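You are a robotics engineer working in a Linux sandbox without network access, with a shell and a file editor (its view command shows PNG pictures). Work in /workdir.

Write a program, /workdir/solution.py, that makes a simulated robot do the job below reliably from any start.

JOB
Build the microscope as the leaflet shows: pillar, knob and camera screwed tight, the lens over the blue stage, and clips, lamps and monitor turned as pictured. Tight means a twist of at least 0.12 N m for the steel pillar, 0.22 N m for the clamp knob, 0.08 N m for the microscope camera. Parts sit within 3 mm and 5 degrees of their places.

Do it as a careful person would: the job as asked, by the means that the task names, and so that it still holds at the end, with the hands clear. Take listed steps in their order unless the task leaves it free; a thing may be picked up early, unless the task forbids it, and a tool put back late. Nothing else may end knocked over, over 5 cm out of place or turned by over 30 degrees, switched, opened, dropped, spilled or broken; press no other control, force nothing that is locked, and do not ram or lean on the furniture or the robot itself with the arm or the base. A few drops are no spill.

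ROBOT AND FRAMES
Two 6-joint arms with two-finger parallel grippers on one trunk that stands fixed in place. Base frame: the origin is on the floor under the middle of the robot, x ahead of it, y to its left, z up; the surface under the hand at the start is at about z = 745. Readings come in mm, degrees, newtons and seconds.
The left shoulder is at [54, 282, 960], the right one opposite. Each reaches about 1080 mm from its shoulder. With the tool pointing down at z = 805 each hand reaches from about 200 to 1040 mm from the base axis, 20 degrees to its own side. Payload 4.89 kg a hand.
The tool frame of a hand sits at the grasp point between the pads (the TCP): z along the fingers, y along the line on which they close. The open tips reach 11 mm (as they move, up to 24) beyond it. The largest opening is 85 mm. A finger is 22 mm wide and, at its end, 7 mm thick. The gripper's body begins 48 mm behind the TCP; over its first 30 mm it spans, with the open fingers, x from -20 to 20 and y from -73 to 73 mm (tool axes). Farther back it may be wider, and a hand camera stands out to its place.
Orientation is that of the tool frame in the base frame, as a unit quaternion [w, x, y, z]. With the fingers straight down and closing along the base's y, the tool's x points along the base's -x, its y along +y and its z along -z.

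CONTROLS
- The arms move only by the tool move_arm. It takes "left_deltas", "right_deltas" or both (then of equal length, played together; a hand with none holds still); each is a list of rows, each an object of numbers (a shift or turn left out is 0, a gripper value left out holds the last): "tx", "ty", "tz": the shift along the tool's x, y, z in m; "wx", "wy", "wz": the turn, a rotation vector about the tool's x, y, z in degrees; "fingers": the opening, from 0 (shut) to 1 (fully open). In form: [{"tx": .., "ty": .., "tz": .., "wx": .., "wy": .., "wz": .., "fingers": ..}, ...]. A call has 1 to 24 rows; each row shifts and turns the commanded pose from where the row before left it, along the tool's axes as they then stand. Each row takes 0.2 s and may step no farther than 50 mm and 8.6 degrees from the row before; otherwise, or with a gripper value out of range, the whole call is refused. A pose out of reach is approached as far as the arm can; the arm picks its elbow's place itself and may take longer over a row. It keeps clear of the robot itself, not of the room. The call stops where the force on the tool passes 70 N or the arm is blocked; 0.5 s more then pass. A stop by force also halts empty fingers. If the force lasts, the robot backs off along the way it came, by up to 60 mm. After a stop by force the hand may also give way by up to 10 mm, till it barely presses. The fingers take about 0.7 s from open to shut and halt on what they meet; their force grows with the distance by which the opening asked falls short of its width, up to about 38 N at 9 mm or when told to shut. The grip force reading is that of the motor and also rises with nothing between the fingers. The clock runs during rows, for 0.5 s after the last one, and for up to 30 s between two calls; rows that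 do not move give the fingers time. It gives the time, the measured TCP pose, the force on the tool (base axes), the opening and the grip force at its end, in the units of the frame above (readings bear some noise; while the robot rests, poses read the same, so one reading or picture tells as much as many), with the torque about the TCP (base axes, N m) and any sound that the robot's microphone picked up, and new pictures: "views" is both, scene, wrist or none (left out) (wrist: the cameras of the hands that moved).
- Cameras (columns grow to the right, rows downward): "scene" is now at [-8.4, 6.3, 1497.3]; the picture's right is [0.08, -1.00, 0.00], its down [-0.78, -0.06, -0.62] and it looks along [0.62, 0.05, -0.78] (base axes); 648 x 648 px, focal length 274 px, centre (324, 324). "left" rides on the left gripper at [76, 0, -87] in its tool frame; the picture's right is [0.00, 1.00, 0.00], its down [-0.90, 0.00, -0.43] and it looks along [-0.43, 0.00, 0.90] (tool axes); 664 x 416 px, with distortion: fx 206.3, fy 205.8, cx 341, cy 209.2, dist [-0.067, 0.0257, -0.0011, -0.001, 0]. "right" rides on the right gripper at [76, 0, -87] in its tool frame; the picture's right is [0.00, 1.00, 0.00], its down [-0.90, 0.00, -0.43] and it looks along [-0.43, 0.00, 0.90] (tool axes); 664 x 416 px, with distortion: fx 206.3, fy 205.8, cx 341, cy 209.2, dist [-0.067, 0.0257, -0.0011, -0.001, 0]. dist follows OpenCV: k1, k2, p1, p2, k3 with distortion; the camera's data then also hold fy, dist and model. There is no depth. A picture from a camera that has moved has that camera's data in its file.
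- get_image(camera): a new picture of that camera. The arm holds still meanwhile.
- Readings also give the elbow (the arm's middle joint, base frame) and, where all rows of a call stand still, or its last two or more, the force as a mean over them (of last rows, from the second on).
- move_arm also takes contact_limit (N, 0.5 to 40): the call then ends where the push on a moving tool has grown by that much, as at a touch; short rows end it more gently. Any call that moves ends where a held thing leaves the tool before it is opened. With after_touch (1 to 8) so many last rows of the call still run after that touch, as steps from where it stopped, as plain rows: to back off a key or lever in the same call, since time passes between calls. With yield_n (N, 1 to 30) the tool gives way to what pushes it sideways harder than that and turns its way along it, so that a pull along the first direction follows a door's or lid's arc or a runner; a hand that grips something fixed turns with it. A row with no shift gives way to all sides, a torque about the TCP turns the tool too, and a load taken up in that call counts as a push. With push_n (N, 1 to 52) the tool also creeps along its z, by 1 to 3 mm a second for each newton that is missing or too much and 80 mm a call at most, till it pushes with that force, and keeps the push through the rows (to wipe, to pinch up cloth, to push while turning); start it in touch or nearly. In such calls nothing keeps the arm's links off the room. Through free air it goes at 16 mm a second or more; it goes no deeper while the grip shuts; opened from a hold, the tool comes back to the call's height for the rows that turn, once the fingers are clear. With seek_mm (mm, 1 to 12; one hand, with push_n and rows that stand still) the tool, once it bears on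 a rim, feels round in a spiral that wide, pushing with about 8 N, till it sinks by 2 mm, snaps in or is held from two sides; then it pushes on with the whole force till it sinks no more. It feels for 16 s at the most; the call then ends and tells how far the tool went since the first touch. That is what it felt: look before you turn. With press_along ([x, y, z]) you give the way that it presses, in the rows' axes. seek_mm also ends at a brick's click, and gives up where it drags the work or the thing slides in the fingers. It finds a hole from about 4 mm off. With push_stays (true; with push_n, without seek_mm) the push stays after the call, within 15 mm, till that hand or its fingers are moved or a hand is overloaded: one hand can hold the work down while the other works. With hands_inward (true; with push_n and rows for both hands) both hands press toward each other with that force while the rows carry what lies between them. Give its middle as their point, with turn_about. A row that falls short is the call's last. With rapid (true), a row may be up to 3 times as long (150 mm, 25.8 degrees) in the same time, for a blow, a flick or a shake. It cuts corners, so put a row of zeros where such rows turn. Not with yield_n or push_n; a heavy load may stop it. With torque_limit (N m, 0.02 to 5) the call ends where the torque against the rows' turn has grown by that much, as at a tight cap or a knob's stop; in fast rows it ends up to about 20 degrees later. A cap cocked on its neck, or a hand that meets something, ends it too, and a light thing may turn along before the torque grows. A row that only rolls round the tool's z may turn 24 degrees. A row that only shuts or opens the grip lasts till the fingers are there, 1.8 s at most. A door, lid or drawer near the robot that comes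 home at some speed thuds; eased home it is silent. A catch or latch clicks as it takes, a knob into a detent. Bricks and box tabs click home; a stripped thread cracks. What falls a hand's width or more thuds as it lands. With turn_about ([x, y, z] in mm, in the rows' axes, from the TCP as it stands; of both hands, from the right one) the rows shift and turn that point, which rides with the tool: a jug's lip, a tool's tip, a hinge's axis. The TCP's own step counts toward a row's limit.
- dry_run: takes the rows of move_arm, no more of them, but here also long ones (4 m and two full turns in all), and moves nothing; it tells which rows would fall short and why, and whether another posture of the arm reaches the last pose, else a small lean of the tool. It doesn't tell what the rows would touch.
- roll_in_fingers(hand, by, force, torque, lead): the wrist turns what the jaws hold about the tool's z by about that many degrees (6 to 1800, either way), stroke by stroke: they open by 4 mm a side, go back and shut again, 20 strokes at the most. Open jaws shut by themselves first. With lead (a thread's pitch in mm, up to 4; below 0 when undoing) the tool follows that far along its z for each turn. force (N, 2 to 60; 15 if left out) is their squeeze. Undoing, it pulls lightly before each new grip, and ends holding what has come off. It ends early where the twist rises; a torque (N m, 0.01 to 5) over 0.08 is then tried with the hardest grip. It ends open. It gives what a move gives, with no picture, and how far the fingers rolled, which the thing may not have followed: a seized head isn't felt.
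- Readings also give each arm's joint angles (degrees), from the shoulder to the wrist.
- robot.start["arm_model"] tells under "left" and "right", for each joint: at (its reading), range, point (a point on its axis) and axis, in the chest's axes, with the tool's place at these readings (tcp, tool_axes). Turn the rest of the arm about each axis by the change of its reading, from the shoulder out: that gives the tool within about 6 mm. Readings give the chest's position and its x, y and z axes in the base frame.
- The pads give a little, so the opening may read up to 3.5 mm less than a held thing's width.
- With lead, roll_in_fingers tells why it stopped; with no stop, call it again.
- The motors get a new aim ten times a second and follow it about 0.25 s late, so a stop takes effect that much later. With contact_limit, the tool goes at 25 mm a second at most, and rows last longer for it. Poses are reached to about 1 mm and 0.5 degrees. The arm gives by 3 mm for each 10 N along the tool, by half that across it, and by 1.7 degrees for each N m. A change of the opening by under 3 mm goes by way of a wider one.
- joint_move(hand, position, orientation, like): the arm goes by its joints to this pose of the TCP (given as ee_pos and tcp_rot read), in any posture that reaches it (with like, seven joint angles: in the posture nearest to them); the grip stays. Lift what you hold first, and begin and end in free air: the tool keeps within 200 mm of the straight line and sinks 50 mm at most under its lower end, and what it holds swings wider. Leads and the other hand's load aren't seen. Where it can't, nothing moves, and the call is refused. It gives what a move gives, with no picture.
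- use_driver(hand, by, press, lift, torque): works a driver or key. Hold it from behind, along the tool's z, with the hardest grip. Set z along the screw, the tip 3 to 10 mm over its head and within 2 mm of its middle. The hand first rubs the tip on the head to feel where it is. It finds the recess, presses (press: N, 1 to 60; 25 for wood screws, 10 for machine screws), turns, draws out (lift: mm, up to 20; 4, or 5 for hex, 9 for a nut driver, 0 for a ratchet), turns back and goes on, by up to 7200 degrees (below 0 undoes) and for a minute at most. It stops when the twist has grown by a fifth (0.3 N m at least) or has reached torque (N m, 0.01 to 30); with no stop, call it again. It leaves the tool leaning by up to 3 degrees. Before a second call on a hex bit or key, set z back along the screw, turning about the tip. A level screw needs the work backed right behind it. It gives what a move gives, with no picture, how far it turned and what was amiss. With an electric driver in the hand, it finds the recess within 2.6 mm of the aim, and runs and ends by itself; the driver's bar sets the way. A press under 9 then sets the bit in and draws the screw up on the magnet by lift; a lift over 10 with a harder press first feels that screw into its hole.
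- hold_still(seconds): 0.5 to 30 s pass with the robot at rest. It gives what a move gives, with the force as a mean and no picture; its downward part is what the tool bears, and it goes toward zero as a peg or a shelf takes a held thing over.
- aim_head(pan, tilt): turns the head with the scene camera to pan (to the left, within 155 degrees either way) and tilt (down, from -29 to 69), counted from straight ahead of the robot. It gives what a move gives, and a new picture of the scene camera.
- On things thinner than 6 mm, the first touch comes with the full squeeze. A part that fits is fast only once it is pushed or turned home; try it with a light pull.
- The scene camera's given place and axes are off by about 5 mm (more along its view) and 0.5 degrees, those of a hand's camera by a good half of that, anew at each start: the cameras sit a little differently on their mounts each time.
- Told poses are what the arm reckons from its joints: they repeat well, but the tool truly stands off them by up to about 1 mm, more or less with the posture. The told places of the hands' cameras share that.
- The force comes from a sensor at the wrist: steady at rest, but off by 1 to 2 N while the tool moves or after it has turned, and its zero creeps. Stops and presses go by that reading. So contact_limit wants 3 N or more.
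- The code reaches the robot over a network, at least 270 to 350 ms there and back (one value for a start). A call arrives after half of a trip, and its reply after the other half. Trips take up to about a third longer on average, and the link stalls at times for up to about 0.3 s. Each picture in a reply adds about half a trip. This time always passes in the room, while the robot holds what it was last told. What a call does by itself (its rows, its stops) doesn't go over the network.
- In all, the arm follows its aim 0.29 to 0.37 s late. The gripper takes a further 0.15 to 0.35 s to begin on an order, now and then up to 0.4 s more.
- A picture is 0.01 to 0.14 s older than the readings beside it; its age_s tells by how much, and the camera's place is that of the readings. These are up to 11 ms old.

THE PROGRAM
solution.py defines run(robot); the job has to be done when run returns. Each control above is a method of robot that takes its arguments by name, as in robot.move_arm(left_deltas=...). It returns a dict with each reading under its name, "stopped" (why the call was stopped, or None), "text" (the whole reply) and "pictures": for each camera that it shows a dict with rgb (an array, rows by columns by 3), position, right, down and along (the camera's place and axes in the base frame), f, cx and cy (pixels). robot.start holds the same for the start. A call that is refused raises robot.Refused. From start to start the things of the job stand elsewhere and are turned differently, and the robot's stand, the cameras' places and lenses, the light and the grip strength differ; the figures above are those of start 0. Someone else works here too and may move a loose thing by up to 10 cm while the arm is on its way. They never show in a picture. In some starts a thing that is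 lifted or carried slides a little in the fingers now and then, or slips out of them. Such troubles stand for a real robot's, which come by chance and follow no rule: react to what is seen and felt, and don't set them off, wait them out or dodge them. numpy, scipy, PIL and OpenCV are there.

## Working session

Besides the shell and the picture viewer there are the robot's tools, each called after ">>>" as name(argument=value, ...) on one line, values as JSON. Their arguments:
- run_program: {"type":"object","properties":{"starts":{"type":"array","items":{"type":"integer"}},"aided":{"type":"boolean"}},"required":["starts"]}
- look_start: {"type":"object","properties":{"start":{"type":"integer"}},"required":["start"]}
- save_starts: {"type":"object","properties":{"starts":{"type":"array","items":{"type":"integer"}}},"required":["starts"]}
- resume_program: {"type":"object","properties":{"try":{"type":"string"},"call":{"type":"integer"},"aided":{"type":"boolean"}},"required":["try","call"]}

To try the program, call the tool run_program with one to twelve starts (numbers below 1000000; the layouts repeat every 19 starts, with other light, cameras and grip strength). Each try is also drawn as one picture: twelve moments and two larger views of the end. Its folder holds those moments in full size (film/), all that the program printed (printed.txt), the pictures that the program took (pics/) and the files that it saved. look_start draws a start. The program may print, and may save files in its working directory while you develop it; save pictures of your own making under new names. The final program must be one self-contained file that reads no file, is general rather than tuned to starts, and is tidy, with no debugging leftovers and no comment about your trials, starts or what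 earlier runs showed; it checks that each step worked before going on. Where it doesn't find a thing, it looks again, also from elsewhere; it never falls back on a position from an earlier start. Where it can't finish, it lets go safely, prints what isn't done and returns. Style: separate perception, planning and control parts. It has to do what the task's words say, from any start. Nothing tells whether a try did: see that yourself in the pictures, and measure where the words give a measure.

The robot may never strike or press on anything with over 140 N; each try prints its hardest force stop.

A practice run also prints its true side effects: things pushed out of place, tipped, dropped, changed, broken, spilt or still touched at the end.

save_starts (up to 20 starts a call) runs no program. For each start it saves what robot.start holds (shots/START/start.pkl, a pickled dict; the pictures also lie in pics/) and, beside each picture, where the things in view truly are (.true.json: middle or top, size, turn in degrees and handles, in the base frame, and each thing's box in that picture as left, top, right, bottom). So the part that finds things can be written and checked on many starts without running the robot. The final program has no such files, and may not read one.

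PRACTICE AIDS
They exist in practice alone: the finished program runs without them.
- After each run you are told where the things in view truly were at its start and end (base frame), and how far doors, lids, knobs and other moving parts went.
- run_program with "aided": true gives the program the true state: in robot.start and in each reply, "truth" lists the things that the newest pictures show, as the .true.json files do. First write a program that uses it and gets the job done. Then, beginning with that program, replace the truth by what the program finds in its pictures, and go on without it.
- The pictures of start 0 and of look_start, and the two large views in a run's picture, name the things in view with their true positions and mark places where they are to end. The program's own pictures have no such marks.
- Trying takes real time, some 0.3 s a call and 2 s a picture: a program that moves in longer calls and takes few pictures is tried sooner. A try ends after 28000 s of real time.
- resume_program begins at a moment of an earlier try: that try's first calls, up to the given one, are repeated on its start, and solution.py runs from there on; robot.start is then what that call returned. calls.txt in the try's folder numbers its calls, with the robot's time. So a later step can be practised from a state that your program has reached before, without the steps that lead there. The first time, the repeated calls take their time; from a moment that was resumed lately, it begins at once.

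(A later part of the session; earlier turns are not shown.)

```bash
cd /workdir; grep -v touch runs/028_start125/trace.txt | cut -c1-200
```

```text
   1 [('m lens', [516.0, -20.0, 870.0], 0), ('camera', [515.0, -21.0, 946.0], 2)] [515.1 -20.9 965.2] [ -1.5  -1.7 -57.3]
   1 GRID
   3 P -0.5 -0.7 False [-0.4 -0.8 -7. ] [ 0.3 -0.4  1.8]
   6 P -0.5 0.3 False [-1.4  0.3 -7.2] [ 0.2 -0.4  1.9]
   9 P -0.5 1.3 False [ 0.5  1.3 -9.3] [ 2.1  0.3 -1.2]
  12 P -0.5 2.3 False [-0.1  2.7 -7.2] [-0.1 -0.2  2.3]
  15 P -0.5 3.3 False [ 0.   3.  -7.3] [ 0.3 -0.5  1.5]
  18 P 0.5 -0.7 False [ 0.2 -0.3 -7.4] [-1.  -0.2  2. ]
  21 P 0.5 0.3 False [-0.2 -0.4 -7.4] [0.7 0.3 1.5]
  24 P 0.5 1.3 False [ 1.4  1.  -9.2] [0.6 0.  2.4]
  27 P 0.5 2.3 False [-0.2  3.  -7.5] [-3.6  2.2  5. ]
  30 P 0.5 3.3 False [ 1.1  2.8 -8.9] [ 1.7 -0.3 -1.7]
  33 P 1.5 -0.7 False [ 0.8  0.1 -9.2] [-2.1 -1.8  4.2]
  36 P 1.5 0.3 False [ 1.1  0.  -9.1] [-0.5 -0.6  3.5]
  39 P 1.5 1.3 False [ 0.6  0.4 -9.1] [-0.2  0.4  0.5]
  42 P 1.5 2.3 False [ 1.6  1.7 -9. ] [0.9 1.6 1.1]
  45 P 1.5 3.3 False [ 1.3  2.9 -8.9] [0.1 1.2 1. ]
  48 P 2.5 -0.7 False [ 1.5 -0.7 -9.1] [ 0.6 -2.2  1.4]
  51 P 2.5 0.3 False [ 1.9 -0.1 -8.7] [1.5 0.4 0.9]
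  54 P 2.5 1.3 False [ 2.1  0.3 -6.2] [1.9 1.1 0.5]
  57 P 2.5 2.3 False [ 1.9  2.2 -7.2] [-1.   0.2  0.1]
  60 P 2.5 3.3 False [ 1.7  3.4 -7.7] [-0.1  0.2  2. ]
  63 P 3.5 -0.7 False [ 3.9 -1.  -7.6] [ 0.2 -0.5  1.8]
  66 P 3.5 0.3 False [ 2.8  0.6 -7.5] [-0.4  0.3  2.1]
  69 P 3.5 1.3 False [ 4.5  0.2 -7.3] [ 2.5 -1.2  4.6]
  72 P 3.5 2.3 False [ 2.9  2.5 -7.8] [-0.2 -0.8  2. ]
  75 P 3.5 3.3 False [ 3.9  3.2 -7.7] [0.3 0.3 2.7]
  77 P [('m lens', [516.0, -20.0, 870.0], 0), ('camera', [519.0, -17.0, 945.0], 1)]
  77 GRID
  79 P -0.5 -0.7 False [-0.9 -0.1 -7.6] [-0.8 -0.5  1.7]
  82 P -0.5 0.3 False [ 0.4  0.2 -9.3] [1.3 0.3 2.8]
  85 P -0.5 1.3 False [ 0.6  1.  -9.1] [ 1.2 -0.2  1.5]
  88 P -0.5 2.3 False [-0.9  2.1 -7.6] [-1.9  2.9  4.6]
  91 P -0.5 3.3 False [ 0.4  3.7 -7.6] [0.2 0.1 2.3]
  94 P 0.5 -0.7 False [ 0.1 -0.6 -7.6] [0.3 0.2 2.4]
  97 P 0.5 0.3 False [ 0.3  0.4 -7.8] [-0.3  0.   1.5]
 100 P 0.5 1.3 False [ 0.5  1.4 -7.8] [0.2 0.3 1.7]
 103 P 0.5 2.3 False [ 1.2  2.2 -9.5] [-0.8 -0.7  1.6]
 106 P 0.5 3.3 False [ 0.5  2.6 -9. ] [ 0.9 -0.3  1.9]
 109 P 1.5 -0.7 False [ 1.2 -0.6 -7.7] [-0.1 -0.5  2.4]
 112 P 1.5 0.3 False [ 1.3  0.2 -7.7] [0.9 0.3 1.5]
 115 P 1.5 1.3 False [ 0.9  0.7 -7.8] [-0.1  0.3  1.9]
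 118 P 1.5 2.3 False [ 2.2  2.7 -9.4] [0.4 0.4 2.1]
 121 P 1.5 3.3 False [ 1.1  3.  -9.1] [1.  0.9 4.4]
 124 P 2.5 -0.7 False [ 2.3 -0.3 -8.9] [ 1.9 -1.5  3.2]
 127 P 2.5 0.3 False [ 3.  -0.1 -7.5] [ 4.4 -0.8  4.6]
 130 P 2.5 1.3 False [ 1.5  0.8 -9.4] [-0.4 -0.1  1.9]
 133 P 2.5 2.3 False [ 2.7  2.4 -9.1] [1.9 1.5 3.9]
 136 P 2.5 3.3 False [ 2.2  3.8 -9.1] [1.  1.5 4.1]
 139 P 3.5 -0.7 False [ 4.2 -0.7 -7.5] [ 0.  -0.6  1.7]
 142 P 3.5 0.3 False [ 2.8  0.8 -8.9] [-0.2  0.9  1.2]
 145 P 3.5 1.3 False [ 4.   0.6 -7.3] [3.8 0.2 4.2]
 148 P 3.5 2.3 False [ 2.7  2.1 -9.1] [-1.5  0.6  1.9]
 151 P 3.5 3.3 False [ 3.   4.1 -7.6] [2.  0.7 2.2]
 153 P [('m lens', [518.0, -17.0, 870.0], 0), ('camera', [518.0, -18.0, 946.0], 1)]
 153 !! END calls 154 pictures 3 real 417 cpu 2 mem 93
```

```bash
cd /workdir && wc -l src/*.py && cat src/k_*.py
```

```text
   296 src/a_geometry.py
   216 src/b_kit.py
   215 src/c_fit.py
   178 src/d_search.py
   394 src/e_world.py
    73 src/f_kinematics.py
   109 src/g_paths.py
   248 src/h_holds.py
   161 src/i_arm.py
   179 src/j_lookout.py
   344 src/k_fitter.py
   170 src/l_job.py
  2583 total


# ======================================================================================
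# Control: handling the parts
# ======================================================================================

HOVER = 16          # height of a part over its host before it goes on
SHALLOW = 2.6       # the finger tips feel for the floor before they take a part that is no deeper between them
REGRIP_COST = 5.5   # a dearer way to the seat is worse than setting the part down and taking it anew


def budget(thing):
    """What a way to the seat may cost: the more, the more often the part has been set down already."""
    return REGRIP_COST + 3 * thing.set_downs


class Fitter:
    """Takes parts, puts them on their seats, turns them and screws them tight."""

    def __init__(self, lookout):
        self.lookout, self.world = lookout, lookout.world
        self.spoilt = []    # arms and tool poses with which a grip went wrong

    def spaces(self, thing, place=None):
        place = thing.middle if place is None else place
        return {arm: (self.lookout.space(arm, thing), self.lookout.arm_cost(arm, place)) for arm in self.lookout.arms}

    def workable(self, plans, thing, hover):
        """The first of the plans for which there are clear paths that the arm can follow, or None."""
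        failed = self.spoilt[-3:]
        for plan in plans:
            if len(failed) > 25:
                break
            hold, arm = plan.hold, plan.arm
            take, leave = plan.take.pose @ hold.tool, plan.leave.pose @ hold.tool
            if any(other is arm and sum(gap(pose, bad)) < 12 for other, bad in failed for pose in (take, leave)):
                continue
            space, back = self.lookout.space(arm, thing), shift(z=-standoff(hold, thing.shape))
            loaded = np.vstack([hand_balls(hold.width), balls(carry(inverse(hold.tool), thing.shape.skin), 0)])
            if not (space.way_out(take @ back, hand_balls(plan.take.opening), 3)
                    and (not hover or space.way_out(shift(z=3) @ take, loaded, 3)) and self.in_reach(arm, take, back)):
                failed.append((arm, take))
            elif not (space.way_out(leave @ back, hand_balls(plan.leave.opening), 3)
                      and (not hover or space.way_out(shift(z=hover) @ leave, loaded, 3))
                      and self.in_reach(arm, leave, back)):
                failed.append((arm, leave))
            else:
                return plan
        return None

    def in_reach(self, arm, tool, back):
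        self.lookout.use(arm)
        return arm.can_reach([shift(z=60) @ tool @ back, tool @ back, tool, shift(z=100) @ tool])

    def ways_to_seat(self, thing, slot, pose, limit):
        """Plans for taking a part from this pose straight to its seat."""
        lying = replace(thing, pose=pose)
        return transfers(lying, fitting_holds(lying, self.world), self.spaces(thing, lying.middle),
                         seat_goals(self.world, thing, slot), limit)

    def ways_down(self, thing, pose, goals_for, limit=np.inf):
        """Plans for taking a part from this pose to a free place."""
        lying = replace(thing, pose=pose)
        holds = holds_of(lying, thing.kind.grips, self.world)
        return transfers(lying, holds, self.spaces(thing, lying.middle), goals_for, limit)

    def way_aside(self, thing, slot):
        """A plan for setting a part down, if possible so that it can next be stood upright or taken to its seat."""
        world, kind, verdicts = self.world, thing.kind, {}
        anyhow, upright = rest_goals(world, thing), rest_goals(world, thing, [(0.0, stand) for stand in kind.stands])

        def leads_on(plan):
            pose = world.laid_flat(kind, plan.leave.pose)
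            key = tuple(np.round(4 * pose[:3, 1 if kind.period else 2:]).ravel())
            if key not in verdicts and len(verdicts) < 40:
                sequels = [self.ways_to_seat(thing, slot, pose, budget(thing) - 0.5)]
                sequels += [self.ways_down(thing, pose, upright)] * bool(kind.stands and abs(pose[2, 2]) < 0.5)
                verdicts[key] = any(self.workable(itertools.islice(plans, 10), thing, HOVER) for plans in sequels)
            return verdicts.get(key)

        righting = self.ways_down(thing, thing.pose, upright, budget(thing))
        first, second = itertools.tee(self.ways_down(thing, thing.pose, anyhow))
        fallen = kind.stands and all(stand[2, :3] @ thing.pose[2, :3] < 0.9 for stand in kind.stands)
        choices = [righting] * bool(fallen)
        choices += [filter(leads_on, itertools.islice(first, 600)), second]
        return next(filter(None, (self.workable(plans, thing, HOVER) for plans in choices)), None)

    def bring(self, thing, slot):
        """Takes a loose part to its slot, or else to a place where it can be gripped better."""
        kind, views = thing.kind, self.study(thing)

        def to_seat(limit):
            return self.workable(self.ways_to_seat(thing, slot, thing.pose, limit), thing, kind.entry + HOVER)

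        plan = to_seat(budget(thing))
        aside = not plan and self.way_aside(thing, slot)
        plan = plan or aside or to_seat(4 * REGRIP_COST)
        if not plan:
            raise Mishap(f"there is no way to take the {kind.name}")
        self.pick(plan, thing, views)
        if aside:
            self.set_down(plan)
        else:
            self.put_on(plan, slot)

    def make_room(self, thing):
        """Sets aside the nearest part that crowds this one, and tells whether there was one."""
        distances = {other: other.distance(thing.skin()).min() for other in self.world.loose_parts
                     if other is not thing and other.kind is not MONITOR}
        for other in sorted((other for other in distances if distances[other] < 45), key=distances.get):
            views = self.study(other)
            if plan := self.workable(self.ways_down(other, other.pose, rest_goals(self.world, other)), other, HOVER):
                self.pick(plan, other, views)
                self.set_down(plan)
                return True
        return False

    def way_on(self, arm, goals_for, hover, lift=0):
        """A plan for the part that is in the hand, or None. With a lift, the part is left so far above its goal."""
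        space, hold = self.lookout.space(arm), arm.hold
        goals = [(cost + tilt_cost(goal @ hold.tool), shift(z=lift) @ goal) for cost, goal in goals_for(arm, hold)]
        stations = (station(space, arm.load.at(goal), hold, held=True)
                    for cost, goal in sorted(goals, key=lambda option: option[0]) if np.isfinite(cost))
        for leave in itertools.islice(filter(None, stations), 20):
            tool, back = leave.pose @ hold.tool, shift(z=-standoff(hold, arm.load.shape))
            if any(space.paths(arm.aimed, shift(z=hover) @ tool, arm.carried)) and self.in_reach(arm, tool, back):
                return Transfer(arm, hold, leave=leave)
        return None

    def unload(self, arm, slot=None):
        """Goes on with a part that is still in the hand after a mishap: to its slot, or else to a free place."""
        thing, world = arm.load, self.world
        if plan := slot and self.way_on(arm, seat_goals(world, thing, slot), thing.kind.entry + HOVER):
            return self.put_on(plan, slot)
        choices = itertools.product((rest_goals(world, thing), goals_as_held(world, thing, arm.carried)), (0, 8))
        if plan := next(filter(None, (self.way_on(arm, goals, HOVER, lift) for goals, lift in choices)), None):
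            return self.set_down(plan)
        arm.creep(shift(z=TABLE_HEIGHT - arm.aimed[2, 3]) @ arm.aimed, 2)
        return self.let_go(Transfer(arm, arm.hold, leave=Station(thing.pose, arm.hold.width + 12, 0)), thing)

    def study(self, thing):
        """Looks closely at a loose part before it is handled. Gives the views."""
        before = thing.score
        views = self.lookout.examine(thing)
        self.expect(thing, views, before)
        return views

    def expect(self, thing, views, before):
        """Makes sure that a part, which had this score before, and its neighbours are still in their places."""
        gone = [thing] * bool(thing.score < np.clip(0.7 * before, POSSIBLE, LIKELY))
        gone += [other for other in self.world.gone_from(views[-1]) if other is not thing]
        if gone:
            self.lookout.lose(gone, views[-1:])
            raise Mishap(f"the {gone[0].kind.name} was not where it had been seen")

    def approach(self, plan, thing):
        """Brings the open fingers before a part, and gives the view from there."""
        self.lookout.use(plan.arm)
        tool = thing.pose @ plan.hold.tool @ shift(z=-standoff(plan.hold, thing.shape))
        plan.arm.set_fingers(plan.take.opening)
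        self.lookout.go(plan.arm, [tool])
        return self.lookout.look(plan.arm)

    def reach_round(self, plan, thing):
        """Slides the open fingers round a part."""
        arm, tool = plan.arm, thing.pose @ plan.hold.tool
        arm.travel([tool @ shift(z=6 - standoff(plan.hold, thing.shape))], 8)
        if not (arm.creep(tool @ shift(z=-12), 3) and arm.creep(tool, 1.5, 4)):
            if gap(arm.pose, tool)[0] > 2.5:
                self.spoilt.append((arm, tool))
                raise Mishap(f"the fingers met something on their way round the {thing.kind.name}")
            arm.follow([shift(z=1) @ arm.aimed])

    def close_on(self, plan, thing):
        if not plan.arm.pinch(plan.hold.width):
            self.spoilt.append((plan.arm, thing.pose @ plan.hold.tool))
            plan.arm.set_fingers(plan.take.opening)
            raise Mishap(f"the fingers did not close on the {thing.kind.name} as they should")

    def pick(self, plan, thing, views):
        arm, planned, before = plan.arm, thing.pose, thing.score
        views = [view for view in views if view.camera is arm.camera] + [self.approach(plan, thing)]
        self.world.confirm(thing, views)
        self.expect(thing, views, before)
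        if max(gap(planned, thing.pose)) > 5:
            raise Mishap(f"the {thing.kind.name} lies otherwise than it seemed")
        self.reach_round(plan, thing)
        tips = carry(thing.pose @ plan.hold.tool, tip_reach(plan.hold.width) * Z)
        if thing.skin()[:, 2].max() - tips[2] < SHALLOW:
            arm.set_fingers(plan.hold.width + 5)
            arm.creep(shift(z=-4) @ arm.aimed, 0.4, 3)
        grip = arm.pose
        self.close_on(plan, thing)
        off = inverse(thing.pose @ plan.hold.tool) @ grip
        arm.load, arm.hold = thing, replace(plan.hold, tool=plan.hold.tool @ shift(off[0, 3], 0, off[2, 3]))
        space = self.lookout.space(arm)
        rise = 24 if space.is_clear([grip, shift(z=120) @ grip], arm.carried, 3, leaving=True) else 3
        arm.haven = shift(z=rise) @ arm.aimed
        arm.travel([arm.haven], 4)

    def look_with_load(self, arm, goal):
        """Takes a view and finds in it how the load lies in the fingers, which has to suit the goal."""
        view, load = self.lookout.look(arm), arm.load
        view.load, expected = None, load.pose
        load.pose = pose_in_hand(load, arm.hold.grip, view)
        arm.hold = replace(arm.hold, tool=inverse(load.pose) @ arm.pose)
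        view.load = load.at(load.pose)
        if max(gap(expected, load.pose)) > 5 and not station(self.lookout.space(arm), load.at(goal), arm.hold, True):
            raise Mishap(f"the {load.kind.name} slid in the fingers")
        return view

    def let_go(self, plan, thing):
        arm, arm.load = plan.arm, None
        arm.set_fingers(plan.hold.width - 2, plan.hold.width + 3, plan.leave.opening)
        arm.travel([arm.aimed @ shift(z=-standoff(plan.hold, thing.shape))], 8)

    def set_down(self, plan):
        arm, thing, goal = plan.arm, plan.arm.load, plan.leave.pose
        self.lookout.go(arm, [shift(z=HOVER) @ goal @ arm.hold.tool])
        self.look_with_load(arm, goal)
        arm.travel([shift(z=8) @ goal @ arm.hold.tool], 5)
        arm.creep(shift(z=-3) @ goal @ arm.hold.tool, 0.8, 3.5)
        self.let_go(plan, thing)
        thing.pose, thing.set_downs = self.world.laid_flat(thing.kind, goal), thing.set_downs + 1

    def put_on(self, plan, slot):
        arm, thing, world, kind = plan.arm, plan.arm.load, self.world, slot.kind
        on_seat = inverse(shift(z=kind.proud) @ world.seat(slot)) @ plan.leave.pose
        host = world.all_of(slot.host)[0]

        def tool_at(height):
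            return shift(z=height) @ world.seat(slot) @ on_seat @ arm.hold.tool

        self.lookout.go(arm, [tool_at(kind.entry + HOVER + rise) for rise in (30, 0)])
        for height in (HOVER, 5):
            world.track(host, [self.look_with_load(arm, plan.leave.pose)])
            self.lookout.make_sure_of_base()
            arm.travel([tool_at(kind.entry + height)], 8)
        height = self.lower(arm, kind, tool_at(0))
        thing.slot = slot
        self.let_go(plan, thing)
        thing.pose = shift(z=height if kind.thread else 0) @ canonical(kind, world.seat(slot) @ on_seat)

    def lower(self, arm, kind, seated):
        """Pushes the load gently down to its seat, feeling for the hole if it catches. Gives the height left."""
        def height():
            return arm.pose[2, 3] - seated[2, 3]

        def down_to(level, step):
            drop = arm.aimed[2, 3] - seated[2, 3] - level
            return drop < 0.5 or arm.creep(shift(z=-drop) @ arm.aimed, step)

        home, start = kind.proud + np.clip((kind.entry - kind.proud) / 2, 1.8, 3), arm.aimed
        for _ in range(4):
            stages = [(max(kind.entry - 19, kind.proud - 1.5), 1), (kind.proud + 8, 3), (kind.proud - 1.5, 1)]
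            if all(down_to(*stage) for stage in stages) or height() < home:
                return height()
            caught = height()
            arm.seek(8)
            if height() < min(home, caught - 1):
                return height()
            if height() > max(caught - 1, kind.entry - 2):
                arm.travel([shift(z=4) @ arm.aimed, start], 2)
        raise Mishap(f"the {kind.name} does not go down to its seat")

    def inspect(self, thing, count):
        """Looks at a built-in part and refits it."""
        views = self.lookout.views_of(thing, count)
        self.world.track_seated(thing, views)
        self.lookout.make_sure_of_base()
        return views

    def swivel(self, thing, angle, views):
        """Turns a part on its pin, by the whole angle or as far as one hold allows."""
        kind = thing.kind
        clamped = kind is FOCUS_ARM and len(self.world.carried_by(thing)) > 1
        shares = (1, 0.7, 0.5, 0.3) if abs(angle) > 30 else (1,)
        goals = [(3 * (1 - share), thing.pose @ turn(share * angle * Z)) for share in shares]

        def turned(plan):
            return angle * shares[[goal is plan.leave.pose for _, goal in goals].index(True)]

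        def sweeps(plan):
            tools = [pose @ plan.hold.tool for pose in [thing.pose] + arc(thing.pose, turned(plan), 8)]
            return can_sweep(self.lookout.space(plan.arm, thing), tools, hand_balls(plan.hold.width))

        holds = holds_of(thing, LEVER_GRIPS if clamped else kind.grips[:2], self.world)
        plans = transfers(thing, holds, self.spaces(thing), lambda arm, hold: goals)
        plan = self.workable(filter(sweeps, plans), thing, 0)
        if not plan:
            raise Mishap(f"there is no way to turn the {kind.name}")
        self.grip_seated(plan, thing, views)
        self.close_on(plan, thing)
        held = inverse(thing.pose) @ plan.arm.aimed
        poses = arc(thing.pose, turned(plan), 0.5 if clamped else 4)
        plan.arm.follow([pose @ held for pose in poses])
        self.world.move(thing, poses[-1])
        thing.swivels += 1
        self.let_go(plan, thing)

    def grip_seated(self, plan, thing, views):
        views = [view for view in views if view.camera is plan.arm.camera] + [self.approach(plan, thing)]
        self.world.track(thing, views)
        self.lookout.make_sure_of_base()
        self.reach_round(plan, thing)

    def screw(self, thing, views, jammed=False):
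        """Screws a part down till it takes its thread's torque; one that jammed on the way is undone a little first."""
        kind, thread = thing.kind, thing.kind.thread

        def stay(arm, hold):
            return [(abs(arm.kinematics.roll_of(thing.pose @ hold.tool) - 60) / 60, thing.pose)]

        holds = [hold for hold in holds_of(thing, kind.grips, self.world) if hold.lean < 1]
        plan = self.workable(transfers(thing, holds, self.spaces(thing), stay), thing, 0)
        if not plan:
            raise Mishap(f"there is no way to screw the {kind.name}")
        arm = plan.arm
        self.grip_seated(plan, thing, views)
        seat = self.world.seat(thing.slot)
        arm.travel([frame(thing.pose[:3, 0], Z, [*seat[:2, 3], thing.pose[2, 3]]) @ plan.hold.tool], 3)
        if jammed:
            arm.roll(-360, replace(thread, torque=3 * thread.torque))
        calls = int(np.ceil(kind.proud / thread.pitch / 2)) + (0 if thread.press else 2)
        tight = any(arm.roll(720, thread) and arm.roll(45, thread) for _ in range(calls))
        if thread.press and not tight:
            tight = self.bear_down_and_twist(plan, thread.press) > thread.torque
        arm.travel([arm.aimed @ shift(z=-standoff(plan.hold, thing.shape))], 8)
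        self.world.move(thing, frame(arm.pose[:3, 0], Z, seat[:3, 3]) if kind.period else seat)
        thing.tight = tight
        if not tight:
            raise Mishap(f"the {kind.name} did not come tight")

    @staticmethod
    def bear_down_and_twist(plan, force):
        """Tightens a square part whose host would turn along if it were not pressed down. Gives the twist taken."""
        arm, clear_of_corners = plan.arm, 1.6 * plan.hold.width
        arm.set_fingers(clear_of_corners)
        if arm.kinematics.roll_of(arm.pose) < -60:
            arm.travel([arm.aimed @ turn(-90 * Z)])
        push = float(np.clip(force + arm.force[2], 1, 2 * force))
        twist = arm.press_and_twist(push) if arm.pinch(plan.hold.width) else arm.torque[2]
        arm.set_fingers(clear_of_corners)
        return twist - arm.torque[2]
```

```bash
cd /workdir && cat src/i_*.py && cat dev/resume.txt && cat dev/x1.py
```

```text
# ======================================================================================
# Control: one arm
# ======================================================================================

MOST_ROWS = 24
LONGEST_STEP, WIDEST_TURN = 45.0, 8.4


class Mishap(Exception):
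    """A step went otherwise than planned."""


class Impasse(Mishap):
    """Trying again would not help."""


class Slip(Mishap):
    """The held part has left the fingers."""


def row_between(a, b):
    change = inverse(a) @ b
    return dict(zip(("tx", "ty", "tz", "wx", "wy", "wz"), map(float, [*change[:3, 3] / 1000, *rotvec_of(change)])))


class Arm:
    """Moves one arm. Rows count from the commanded pose, which the robot doesn't tell, so `aim` keeps track of it."""

    def __init__(self, robot, side):
        self.robot, self.side = robot, side
        self.kinematics = Kinematics(robot.start["arm_model"][side], np.array(robot.start["chest position"]))
        self.camera = Camera()
        self.load, self.hold = None, None
        self.haven = None       # the last pose in free air, to go back to after a mishap
        self.note(robot.start)
        self.aim = self.told

    def note(self, reply):
        w, x, y, z = reply[f"{self.side}_tcp_rot"]
        rotvec = Rotation.from_quat([x, y, z, w]).as_rotvec(degrees=True)
        self.told = shift(*reply[f"{self.side}_ee_pos"]) @ turn(rotvec)
        self.opening = reply[f"{self.side}_opening"]
        self.force, self.torque = (np.array(reply[f"{self.side}_{name}"]) for name in ("wrist_force", "torque"))

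    @property
    def pose(self):
        return self.camera.bias @ self.told

    @property
    def aimed(self):
        return self.camera.bias @ self.aim

    @property
    def hand(self):
        return Body(gripper_shape(round(self.opening)), self.pose)

    @property
    def carried(self):
        """Balls, in the tool's frame, that cover the hand and its load."""
        load = [balls(carry(inverse(self.hold.tool), self.load.shape.skin), 0)] if self.load else []
        return np.vstack([hand_balls(round(self.opening))] + load)

    def send(self, rows, **options):
        reply = self.robot.move_arm(**{f"{self.side}_deltas": rows}, **options)
        self.note(reply)
        if self.load:
            self.load.pose = self.pose @ inverse(self.hold.tool)
        return reply

    def check_load(self):
        if self.load and self.opening < self.hold.width - min(6, self.hold.width * 0.7):
            raise Slip(f"the {self.load.kind.name} slipped out of the fingers")

    def follow(self, poses, **options):
        """Sends the tool through the poses, and tells whether it got to the last one without a touch."""
        aims = [self.aim]
        for pose in poses:
            aims += between(aims[-1], inverse(self.camera.bias) @ pose, LONGEST_STEP, WIDEST_TURN)
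        for first in range(0, len(aims) - 1, MOST_ROWS):
            stretch = aims[first:first + MOST_ROWS + 1]
            reply = self.send([row_between(a, b) for a, b in zip(stretch, stretch[1:])], **options)
            stop, self.aim = reply["stopped"], stretch[-1]
            if stop and "row's line" in stop:
                line = [pose for a, b in zip(stretch, stretch[1:]) for pose in [a] + between(a, b, 0.1, 0.1)]
                self.aim = min(line, key=lambda pose: norm((pose - self.told) * [50, 50, 50, 1]))
            elif stop:
                self.aim = self.told
            if stop and "asked" in stop:
                return False
            if stop:
                self.send([{}] * 4)
            self.check_load()
            if stop:
                raise Mishap(stop)
            if "out of reach" in reply["text"] and max(gap(self.aim, self.told)) > 4:
                self.haven = self.camera.bias @ stretch[0]
                raise Mishap("a pose was out of reach")
        return True

    def travel(self, corners, step=35.0):
        """Goes by the corners through free air. The longer the way, the more the aim is corrected by the readings."""
        poses = [self.aimed]
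        for corner in corners:
            if max(gap(poses[-1], corner)) > 0.3:
                poses += self.kinematics.route(poses[-1], corner, step)
        self.follow(poses[1:] + poses[-1:])
        length = sum(gap(a, b)[0] for a, b in zip(poses, poses[1:]))
        error, share = inverse(self.aim) @ self.told, 0.35 + 0.55 * ramp(length, 30, 300)
        self.aim = self.aim @ shift(*share * error[:3, 3]) @ turn(0.35 * rotvec_of(error))

    def creep(self, goal, step, force=5.0):
        """Goes straight toward the goal till something is touched; tells whether it got there."""
        return self.follow(between(self.aimed, goal, step, 2.0), contact_limit=force)

    def set_fingers(self, *openings):
        self.send([{"fingers": float(np.clip(opening / FULL_OPENING, 0, 1))} for opening in openings] + [{}])

    def pinch(self, width):
        """Shuts the fingers gently, and tells whether they met something of this width."""
        self.set_fingers(*(width + spare for spare in (3.5, 0, -4, -12)))
        self.send([{}])
        return -min(4.5, 0.7 * width) < self.opening - width < 2.5

    def seek(self, force):
        """Feels round for the hole under the load and pushes the load into it."""
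        down = [float(part) for part in -self.pose[2, :3]]
        self.send([{}] * 4, push_n=force, seek_mm=3.5, press_along=down)
        self.aim = self.told
        self.check_load()

    def roll(self, angle, thread):
        """Screws what is between the fingers, and tells whether it came tight."""
        reply = self.robot.roll_in_fingers(hand=self.side, by=angle, force=30, torque=thread.torque,
                                           lead=float(np.copysign(thread.pitch, angle)))
        self.note(reply)
        self.aim = self.told
        if reply["stopped"] and "twist" not in reply["stopped"]:
            raise Mishap(reply["stopped"])
        return bool(reply["stopped"])

    def press_and_twist(self, force):
        """Turns what the fingers hold by a little while bearing on it, and gives the wrist's torque at the end."""
        self.send([{"wz": 1.5}] * 20, push_n=force, push_stays=True)
        self.aim = self.told
        return self.torque[2]

    def can_reach(self, corners):
        """Asks the robot whether the arm gets to these poses without meeting itself."""
        poses = [self.aimed]
        for corner in corners:
            if max(gap(poses[-1], corner)) > 0.3:
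                poses += self.kinematics.route(poses[-1], corner, 400, 100)[2:-3] + [corner]
        rows = [row_between(a, b) for a, b in zip(poses, poses[1:])][:MOST_ROWS] or [{}]
        return "fall short" not in self.robot.dry_run(**{f"{self.side}_deltas": rows})["text"]

    def picture(self, floors):
        picture = self.send([{}], views="wrist")["pictures"][self.side]
        self.check_load()
        return View(picture, self.camera, Body(self.hand.shape, self.told), floors)
/workdir/dev/x1.py
arm=Arm(robot,'right')
def tr():
    r=arm.send([{}],views='wrist'); return [(t['name'][-6:],t['centre'],t['tilt']) for t in r['truth'] if t['name'].split()[-1] in('camera','lens')]
_say(tr(),arm.pose[:3,3],arm.pose[:3,2]*57.3)
start=arm.aimed
level=swing(start[:3,2],-Z,carry(start,44*Z))@start
for s in (start,level):
  _say('GRID')
  for dx,dy in [(x,y) for x in (-0.5,0.5,1.5,2.5,3.5) for y in (-0.7,0.3,1.3,2.3,3.3)]:
    p=shift(dx,dy)@s
    arm.follow([p,p]); f=arm.force
    ok=arm.creep(shift(z=-12)@p,1,3)
    _say('P',dx,dy,ok,(arm.pose-s)[:3,3],arm.force-f)
    arm.follow([shift(z=6)@arm.aimed]*2); arm.aim=arm.told
  _say('P',tr())
```

```bash
cd /workdir && cat src/l_*.py && cat src/b_*.py
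```

```text
# ======================================================================================
# The job
# ======================================================================================

ATTEMPTS = 16       # actions spent on one step of the leaflet before it is given up
SEAT_SLACK, TILT_SLACK = 2.6, 4.5
MISTURNED = "is not turned as pictured"


def work_order():
    """The leaflet's steps, with a second look at earlier ones wherever the work since may have disturbed them."""
    for count, slot in enumerate(LEAFLET_STEPS):
        if slot.kind is PILLAR:
            yield from (step for step in LEAFLET_STEPS[:count - 1] if step.slack)
        yield slot
        if slot.kind in (KNOB, CAMERA):
            yield from (step for step in LEAFLET_STEPS if step.kind is FOCUS_ARM)


class Job:
    """Works through the leaflet, and looks at each step's result before it goes on."""

    def __init__(self, robot):
        self.troubles = Mishap, robot.Refused, IndexError, ValueError   # the last two: views with nothing to fit to
        self.lookout = Lookout(robot)
        self.world, self.fitter = self.lookout.world, Fitter(self.lookout)

    def misturn(self, thing):
        """The angle by which a built-in part still has to be turned, if that is more than its slot allows."""
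        angle = heading((inverse(thing.pose) @ self.world.seat(thing.slot))[:2, 0])
        return angle if thing.slot.slack and abs(angle) > thing.slot.slack else 0.0

    def sits_well(self, thing, proud=0.0):
        """Whether a part stands upright on its seat, or at most so much above it."""
        off = thing.pose[:3, 3] - self.world.seat(thing.slot)[:3, 3]
        upright = angle_between(thing.pose[:3, 2], Z) < TILT_SLACK + proud
        return upright and max(norm(off[:2]), off[2] - proud) < SEAT_SLACK

    def fault(self, slot):
        thing = self.world.built_in(slot)
        if thing is None:
            return "is not in its place"
        if slot.kind.thread and not thing.tight:
            return "is not tight"
        return MISTURNED if self.misturn(thing) else None

    def fetch(self, slot):
        """Brings a part for the slot. After repeated mishaps it clears the part's surroundings, or searches anew."""
        for _ in range(2):
            if not self.world.loose(slot.kind):
                self.lookout.survey()
        parts = self.world.loose(slot.kind)
        if not parts:
            raise Impasse(f"no {slot.kind.name} is to be seen")
        thing = max(parts, key=lambda part: (-part.mishaps, part.set_downs, part.score))
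        thing.mishaps += 1
        if thing.mishaps % 4:
            self.fitter.bring(thing, slot)
            thing.mishaps = 0
        elif not self.fitter.make_room(thing):
            self.lookout.lose([thing], refuted=[thing])

    def check(self, thing):
        """Looks whether a part sits on its seat; if not, it counts as loose again. Gives the views."""
        kind = thing.kind
        for count in (2, 3):
            views = self.fitter.inspect(thing, count)
            seen = thing.score > (POSSIBLE / 2 if thing.proven else POSSIBLE)
            if seen and self.sits_well(thing, kind.proud * bool(kind.thread and not thing.tight)):
                thing.proven = True
                return views
        thing.proven = False
        if thing.score > POSSIBLE and thing.tight:
            thing.tight = False
            self.fitter.screw(thing, views, jammed=True)
        elif thing.score > POSSIBLE and len(self.world.carried_by(thing)) == 1:
            thing.slot = None
        else:
            self.lookout.lose(self.world.carried_by(thing), views)
        raise Mishap(f"the {kind.name} was not on its seat")

    def advance(self, slot):
        """Does the next thing that a step of the leaflet needs, and tells whether the step was already done."""
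        thing, arm = self.world.built_in(slot), self.lookout.active
        if arm and arm.load:
            arm.load.mishaps += 1
            self.fitter.unload(arm, slot if arm.load.kind is slot.kind and arm.load.mishaps % 5 else None)
        elif thing is None:
            self.fetch(slot)
        else:
            views = self.check(thing)
            if slot.kind.thread and not thing.tight:
                self.fitter.screw(thing, views)
            elif angle := self.misturn(thing):
                lag = np.copysign(slot.slack, angle) * (0.3 + 0.4 * (thing.mishaps % 3))
                thing.mishaps += 1
                self.fitter.swivel(thing, angle + lag, views)
            else:
                thing.mishaps = 0
                return True
        return False

    def recover(self, mishap, slot):
        """Takes the working hand back into free air, and looks for what it has lost."""
        arm, fallen = self.lookout.active, None
        if isinstance(mishap, Slip):
            fallen, arm.load = arm.load, None
            arm.set_fingers(arm.hold.width + 8)
        if arm:
            arm.travel([shift(z=30) @ arm.aimed if arm.haven is None else arm.haven], 8)
        if fallen:
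            seat = self.world.seat(slot)
            if fallen.kind is slot.kind and norm((canonical(fallen.kind, fallen.pose) - seat)[:2, 3]) < 4:
                fallen.slot, fallen.pose = slot, frame(fallen.pose[:3, 0], Z, seat[:3, 3] + fallen.kind.proud * Z)
            else:
                self.lookout.lose([fallen])

    def complete(self, slot, attempts=ATTEMPTS):
        """Works on a step till it is seen to be done, and tells whether it is."""
        trouble = None
        for _ in range(attempts):
            try:
                if trouble:
                    mishap, trouble = trouble, None
                    self.recover(mishap, slot)
                if self.advance(slot):
                    return True
            except self.troubles as mishap:
                print(f"Mishap: {mishap}.")
                trouble = mishap
            if isinstance(trouble, Impasse):
                break
        return False

    def true_up(self):
        """Goes over the parts that have to point a certain way, till none of them needs another touch."""
        for _ in range(3):
            swivels = [thing.swivels for thing in self.world.assembly]
            for slot in (slot for slot in LEAFLET_STEPS if slot.slack):
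                self.complete(slot, ATTEMPTS // 3)
            if swivels == [thing.swivels for thing in self.world.assembly]:
                break

    def withdraw(self):
        """Sets down what is still in a hand, and takes the hand away from the work."""
        arm = self.lookout.active
        for _ in range(3):
            try:
                if arm and arm.load:
                    self.fitter.unload(arm)
                return self.lookout.use(None)
            except self.troubles as mishap:
                print(f"Mishap: {mishap}.")
                arm.load = None if isinstance(mishap, Slip) else arm.load

    def do(self):
        self.lookout.wake()
        if all(self.complete(slot) or self.fault(slot) == MISTURNED for slot in work_order()):
            self.true_up()
        self.withdraw()
        for slot in LEAFLET_STEPS:
            if self.fault(slot):
                print(f"Not done: the {slot.kind.name} {self.fault(slot)}.")


def run(robot):
    cv2.setNumThreads(1)
    Job(robot).do()


# ======================================================================================
# The gripper, the kit and the leaflet's plan
# ======================================================================================

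TABLE_HEIGHT = 745.0
FULL_OPENING = 85
PAD_HALF_WIDTH, PAD_LENGTH, PAD_THICKNESS = 11.0, 37.5, 7.0
HAND_CAMERA = np.array([76.0, 0.0, -87.0])
POINTING_DOWN = frame(-X, -Z, ORIGIN)


def tip_reach(opening):
    """How far the finger tips stand beyond the TCP; they swing forward as they close."""
    return float(np.sqrt(57.5 ** 2 - (opening / 2 - 5.7) ** 2) - 32.8)


def link(a, b, half_width, half_thickness):
    a, b = np.array([0, *a]), np.array([0, *b])
    return Block((-half_width, half_width), (-half_thickness, half_thickness), (-4, norm(b - a) + 4),
                 pose=frame(X, b - a, a))


def pad_solids(opening):
    half, tip = opening / 2, tip_reach(opening)
    return [Block((-PAD_HALF_WIDTH, PAD_HALF_WIDTH), (s * half, s * (half + PAD_THICKNESS)), (tip - PAD_LENGTH, tip))
            for s in (-1, 1)]


@lru_cache(maxsize=None)
def gripper_shape(opening):
    half, tip = opening / 2, tip_reach(opening)
    solids = pad_solids(opening) + [post(-95, -72, 39, end_radius=33), Block((-18, 18), (-20, 20), (-72, -52))]
    for s in (-1, 1):
        solids += [Block((-7.5, 7.5), (s * (half + 7), s * (half + 14)), (tip - 44, tip - 7)),
                   Block((-10, 10), (s * (half + 2), s * (half + 28)), (tip - 57, tip - 44)),
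                   link((s * 13.2, -77.3), (s * (half + 7.5), tip - 44.5), 19.5, 6),
                   link((s * (56 + 0.08 * opening), -64 - 0.27 * opening), (s * (half + 25.5), tip - 51), 13.5, 7)]
    return Shape(solids, 2.5)


WRIST = Shape([post(-142, -95, 40), Block((-54, -39), (-20, 20), (-120, -84)), Block((39, 80), (-13, 13), (-135, -100)),
               Block((-14, 14), (-14, 14), (-24, 2), pose=shift(*HAND_CAMERA) @ turn(-25.5 * Y))], 4.0)
OPEN_PADS = Shape(pad_solids(FULL_OPENING), 1.5)


@dataclass
class Grip:
    """A stretch of a part, from a to b, that the pads can pinch.

    `spots` are the places for the finger tips, in mm from a, best first. Flat faces are `across` a direction.
    `spares` tell by how much wider the fingers may open to get round it, best first.
    """
    a: tuple
    b: tuple
    width: int
    spots: tuple
    across: tuple = None
    cost: float = 0.0
    spares: tuple = (12, 7)

    def __post_init__(self):
        self.a, self.b = np.array(self.a, float), np.array(self.b, float)
        self.length, self.axis = norm(self.b - self.a), unit(self.b - self.a)


def waist(z0, z1, width, heights, **options):
    return Grip((0, 0, z0), (0, 0, z1), width, tuple(h - z0 for h in heights), **options)


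@dataclass
class Thread:
    """`torque` is the twist to give, safely above the one asked for; `press` keeps a loose host from spinning."""
    pitch: float
    torque: float
    press: float = 0.0


UPRIGHT, UPSIDE_DOWN = np.eye(4), turn(180 * X)
ON_SIDE, ON_OTHER_SIDE = turn(90 * X), turn(-90 * X)
ON_ENDS = turn(90 * Y), turn(-90 * Y)


@dataclass(eq=False)
class Kind:
    """A kind of thing. Its frame has z up as built, and its origin under its hub."""
    name: str
    shape: Shape
    rests: tuple = (UPRIGHT,)   # the ways it can lie on a flat surface
    period: float = 360.0       # it looks the same after this turn about z; 0 if round
    reversible: bool = False    # whether either end may be up
    grips: tuple = ()
    lean: float = 16.0          # how far from its axis the tool may point when fitting it
    entry: float = 0.0          # height above its seat at which it first meets its host
    proud: float = 0.0          # height above its seat down to which the hand can push it
    play: tuple = (0.15, 0.01)  # how far it shifts and tilts on its seat
    thread: Thread = None
    balance: tuple = None       # its centre of mass, if it is heavy enough to swing in the fingers
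    stands: tuple = (UPRIGHT,)  # the ways it stands without a peg in which it is easy to take for fitting
    twins: tuple = ()           # turns after which it looks much the same
    clarity: float = 1.0        # how plainly its edges show

    def spin_near(self, angle):
        """The turn about z, nearest to this angle, after which it looks the same."""
        return turn((angle - wrap(angle, self.period) if self.period else angle) * Z)


def board(half_width, pegs, rails=()):
    solids = [Block((-half_width, half_width), (-132.5, 132.5), (0, 10), "wood")]
    solids += [post(10, top, 3, at=(x, y)) for x, y, top in pegs]
    solids += [Block((x - 2.5, x + 2.5), (-92.5 - half, -92.5 + half), (10, 18)) for x, half in rails]
    return Shape(solids, 4.0)


def lamp_solids():
    neck = [(0, 0, 31), (0, 0, 61), (2.5, 0, 67), (13, 0, 76)]
    return [post(0, 26, 8, "dark", bore=3.4, rims="a"), post(26, 31, 8, "dark", end_radius=4, rims="b"),
            *(Rod(a, b, 3, "steel", rims="") for a, b in zip(neck, neck[1:])),
            Rod((14.3, 0, 75.4), (18, 0, 72), 3.5, end_radius=7.8, rims=""),
            Rod((18, 0, 72), (30, 0, 61), 7.8, "dark", rims="b")]


TABLE = Kind("table", Shape([Block((-312, 312), (-625, 625), (-1, 0), "table")], 15.0), period=180)
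LEAFLET = Kind("leaflet", Shape([Block((0, 300), (-210, 210), (-2, 0), "white", pose=turn(-62 * Y)),
                                 Block((0, 193), (-210, 210), (0, 3)),
                                 Block((0, 270), (-210, 210), (0, 2), pose=shift(193) @ turn(-101 * Y))], 8.0))
PEG_BOARD = Kind("peg board", board(110, [(x, y, 28) for x in (-85, 20) for y in (-22.5, 42.5)] + [(-10, 109.5, 28)],
                                    [(-70, 18), (-40, 18), (41, 9), (59, 9)]), period=180)
PARTS_BOARD = Kind("parts board", board(120, [(-85, 97.5, 22)]), period=180)
BASE = Kind("base", Shape([
    Block((-85, 85), (-78.7, 127.2), (3, 19), "white", soft=2.7, corner=16), post(19, 21.4, 33, bore=29.5),
    post(19, 27, 20, at=(0, 100)), post(27, 39, 4, at=(0, 100)),
    *(post(19, 30.6, 2.7, at=(s * 52, 0)) for s in (-1, 1)), *(post(19, 36.6, 3.1, at=(s * 66, 52)) for s in (-1, 1))]))

PLATE = Kind("stage plate", Shape([post(0, 5.8, 28.5, "blue")]), rests=(UPRIGHT, ON_SIDE), period=0, reversible=True,
             grips=(waist(0, 6, 57, [2.0]),), lean=1, entry=2.4, proud=0.7, play=(0.3, 0.01))
CLIP = Kind("stage clip", Shape([post(0, 18, 7, "steel", bore=2.9), Block((5, 36), (-4.6, 4.6), (6.3, 7.3), "steel")],
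                                1.5),
            rests=(UPRIGHT, UPSIDE_DOWN, *(ON_SIDE @ turn(angle * Z) for angle in (0, 22.5, 67.5, 112.5, 157.5, 180))),
            grips=(waist(0, 18, 14, [5, 2], across=Y), waist(0, 18, 14, [9, 12, 14, 16, 19, 22], cost=0.15),
                   Grip((-7, 0, 9), (7, 0, 9), 18, (7,), across=Z), waist(0, 18, 14, [9, 12], cost=1.5, spares=(32,))),
            entry=11.6, play=(0.2, 0.5), clarity=1.1,
            twins=(turn(180 * Z, 14.5 * X), *(turn(angle * X, 9 * Z) for angle in (90, 180, 270)),
                   *(turn(angle * Z) for angle in (-50, -25, 25, 50))))
LAMP = Kind("spot lamp", Shape(lamp_solids(), 1.5), rests=(ON_SIDE, ON_OTHER_SIDE, UPRIGHT),
            grips=(waist(0, 26, 16, [15, 18, 21, 11]), Grip((18, 0, 72), (30, 0, 61), 16, (8, 4, 12), cost=1.5),
                   waist(33, 60, 6, [46], cost=2.0)),
            lean=66, entry=17.6, play=(0.25, 1.5), stands=(),
            twins=tuple(turn(angle * Z) for angle in (-135, 135, 180)))
PILLAR = Kind("steel pillar", Shape([post(0, 130, 10, "steel", bore=4), post(130, 146, 3.7, "steel")]),
              rests=(UPRIGHT, ON_SIDE), period=0, grips=(waist(0, 130, 20, [105, 80, 65]),),
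              lean=61, entry=12, proud=6, thread=Thread(1.5, 0.2), balance=(0, 0, 66), clarity=0.8)
SLEEVE = Kind("spacer sleeve", Shape([post(0, 90, 15, "dark", bore=10.5)]), rests=(UPRIGHT, ON_SIDE), period=0,
              reversible=True, grips=(waist(0, 90, 30, [78, 58, 45, 30]),), entry=146)
LEVER_GRIPS = (Grip((0, -100, 0), (0, -100, 24), 50, (8, 14), cost=4.0),
               Grip((0, -48, 1), (0, -48, 23), 52, (5, 9), across=X, cost=6.0))
FOCUS_ARM = Kind("focus arm", Shape([
    post(0, 40, 20, "white", bore=10.2), post(0, 24, 25, "white", at=(0, -100), bore=18),
    Block((-12, 12), (-81, -14), (0, 24), "white"), Block((14, 87), (-8, 8), (0, 13.5), "white"),
    post(13.5, 32, 3, at=(78.5, 0)), *(Rod((s * 12, -48, 12), (s * 26, -48, 12), 11, "dark") for s in (-1, 1))]),
    rests=(UPRIGHT, turn(168 * X), turn(-90 * Y)), entry=56, balance=(5, -40, 14),
    grips=(waist(0, 40, 40, [16, 26]), *LEVER_GRIPS, Grip((0, -75, 12), (0, -20, 12), 24, (35,), across=Z, cost=1.0)))
WASHER = Kind("brass washer", Shape([post(0, 3, 16.7, "brass", bore=4.2)], 1.5), rests=(UPRIGHT, ON_SIDE), period=0,
              reversible=True, grips=(waist(0, 3, 34, [-2.0]),), lean=1, entry=16, proud=2.3)
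KNOB = Kind("clamp knob", Shape([post(0, 5.4, 11, "dark", bore=4, rims="a"), post(5.4, 19, 17.2, "dark", bore=4)], 1.5),
            rests=(UPRIGHT, ON_SIDE, UPSIDE_DOWN), period=0, grips=(waist(5.4, 19, 35, [5, 10, 14, 18]),),
            entry=13, proud=8, thread=Thread(1.25, 0.37), twins=(turn(180 * X, 9.5 * Z),))
LENS = Kind("zoom lens", Shape([post(0, 61, 17.3, "dark"), post(61, 73.5, 23, "steel"), post(73.5, 87, 15, "dark"),
                                post(87, 92, 12.2, "steel")]),
            rests=(UPRIGHT, turn(85 * X), UPSIDE_DOWN), period=0,
            grips=(waist(61, 73.5, 46, [63.5]), waist(0, 58, 35, [42, 30], cost=0.3)), entry=62, play=(0.4, 0.1),
            balance=(0, 0, 50), twins=(turn(180 * X, 46 * Z),))
CAMERA = Kind("microscope camera", Shape([Block((-22, 22), (-22, 22), (6, 46), "red", soft=3),
                                          post(0, 6, 16, "steel", bore=12.3)]),
              rests=(UPRIGHT, ON_SIDE, UPSIDE_DOWN), period=90,
              grips=tuple(waist(6, 46, 44, [22, 30], across=axis) for axis in (X, Y)),
              entry=5.5, proud=2.5, thread=Thread(0.8, 0.12, press=16),
              twins=tuple(turn(spin, 26 * Z) for spin in (90 * X, -90 * X, 90 * Y, -90 * Y, 180 * X)))
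MONITOR = Kind("small monitor", Shape([post(0, 50, 8, "dark", bore=3.3), Block((-54, 54), (-8, 8), (50, 118), "grey",
                                                                               soft=2)]),
               rests=(UPRIGHT, ON_SIDE, ON_OTHER_SIDE, *ON_ENDS),
               grips=(waist(50, 118, 16, [92], across=Y),
                      *(Grip((0, 0, 84), (end, 0, 84), width, (26, 34), across, 1.0)
                        for width, across in ((16, Y), (68, Z)) for end in (-54, 54))),
               lean=61, entry=18, play=(0.2, 1.0), balance=(0, 0, 80), stands=ON_ENDS)
SEARCH_ORDER = (MONITOR, FOCUS_ARM, CAMERA, PLATE, WASHER, LENS, SLEEVE, PILLAR, KNOB, LAMP, CLIP)
HOLDERS = {PEG_BOARD: (MONITOR, shift(-10, 109.5, 10)), PARTS_BOARD: (PILLAR, shift(-85, 97.5, 10))}


@dataclass(eq=False)
class Slot:
    """A place in the microscope: a seat in the frame of a host. `slack` is the turn allowed, if the turn matters."""
    kind: Kind
    host: Kind
    seat: np.ndarray
    slack: float = None


def facing_stage(x, y):
    return shift(x, y, 19) @ turn(heading((-x, -y)) * Z)


SAG = 1.5   # how much lower than its hub the focus arm hangs on average while it is not clamped
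LEAFLET_STEPS = (
    Slot(PLATE, BASE, shift(z=19)),
    *(Slot(CLIP, BASE, facing_stage(s * 52, 0), 2.5) for s in (-1, 1)),
    *(Slot(LAMP, BASE, facing_stage(s * 66, 52), 2.5) for s in (-1, 1)),
    Slot(PILLAR, BASE, shift(0, 100, 27)),
    Slot(SLEEVE, PILLAR, shift()),
    Slot(FOCUS_ARM, PILLAR, shift(z=90), 0.7),
    Slot(WASHER, FOCUS_ARM, shift(z=40 + SAG)),
    Slot(KNOB, FOCUS_ARM, shift(z=43)),
    Slot(LENS, FOCUS_ARM, shift(0, -100, -37.5)),
    Slot(CAMERA, LENS, shift(z=87.5)),
    Slot(MONITOR, FOCUS_ARM, shift(78.5, 0, 13.8), 2.5))
```

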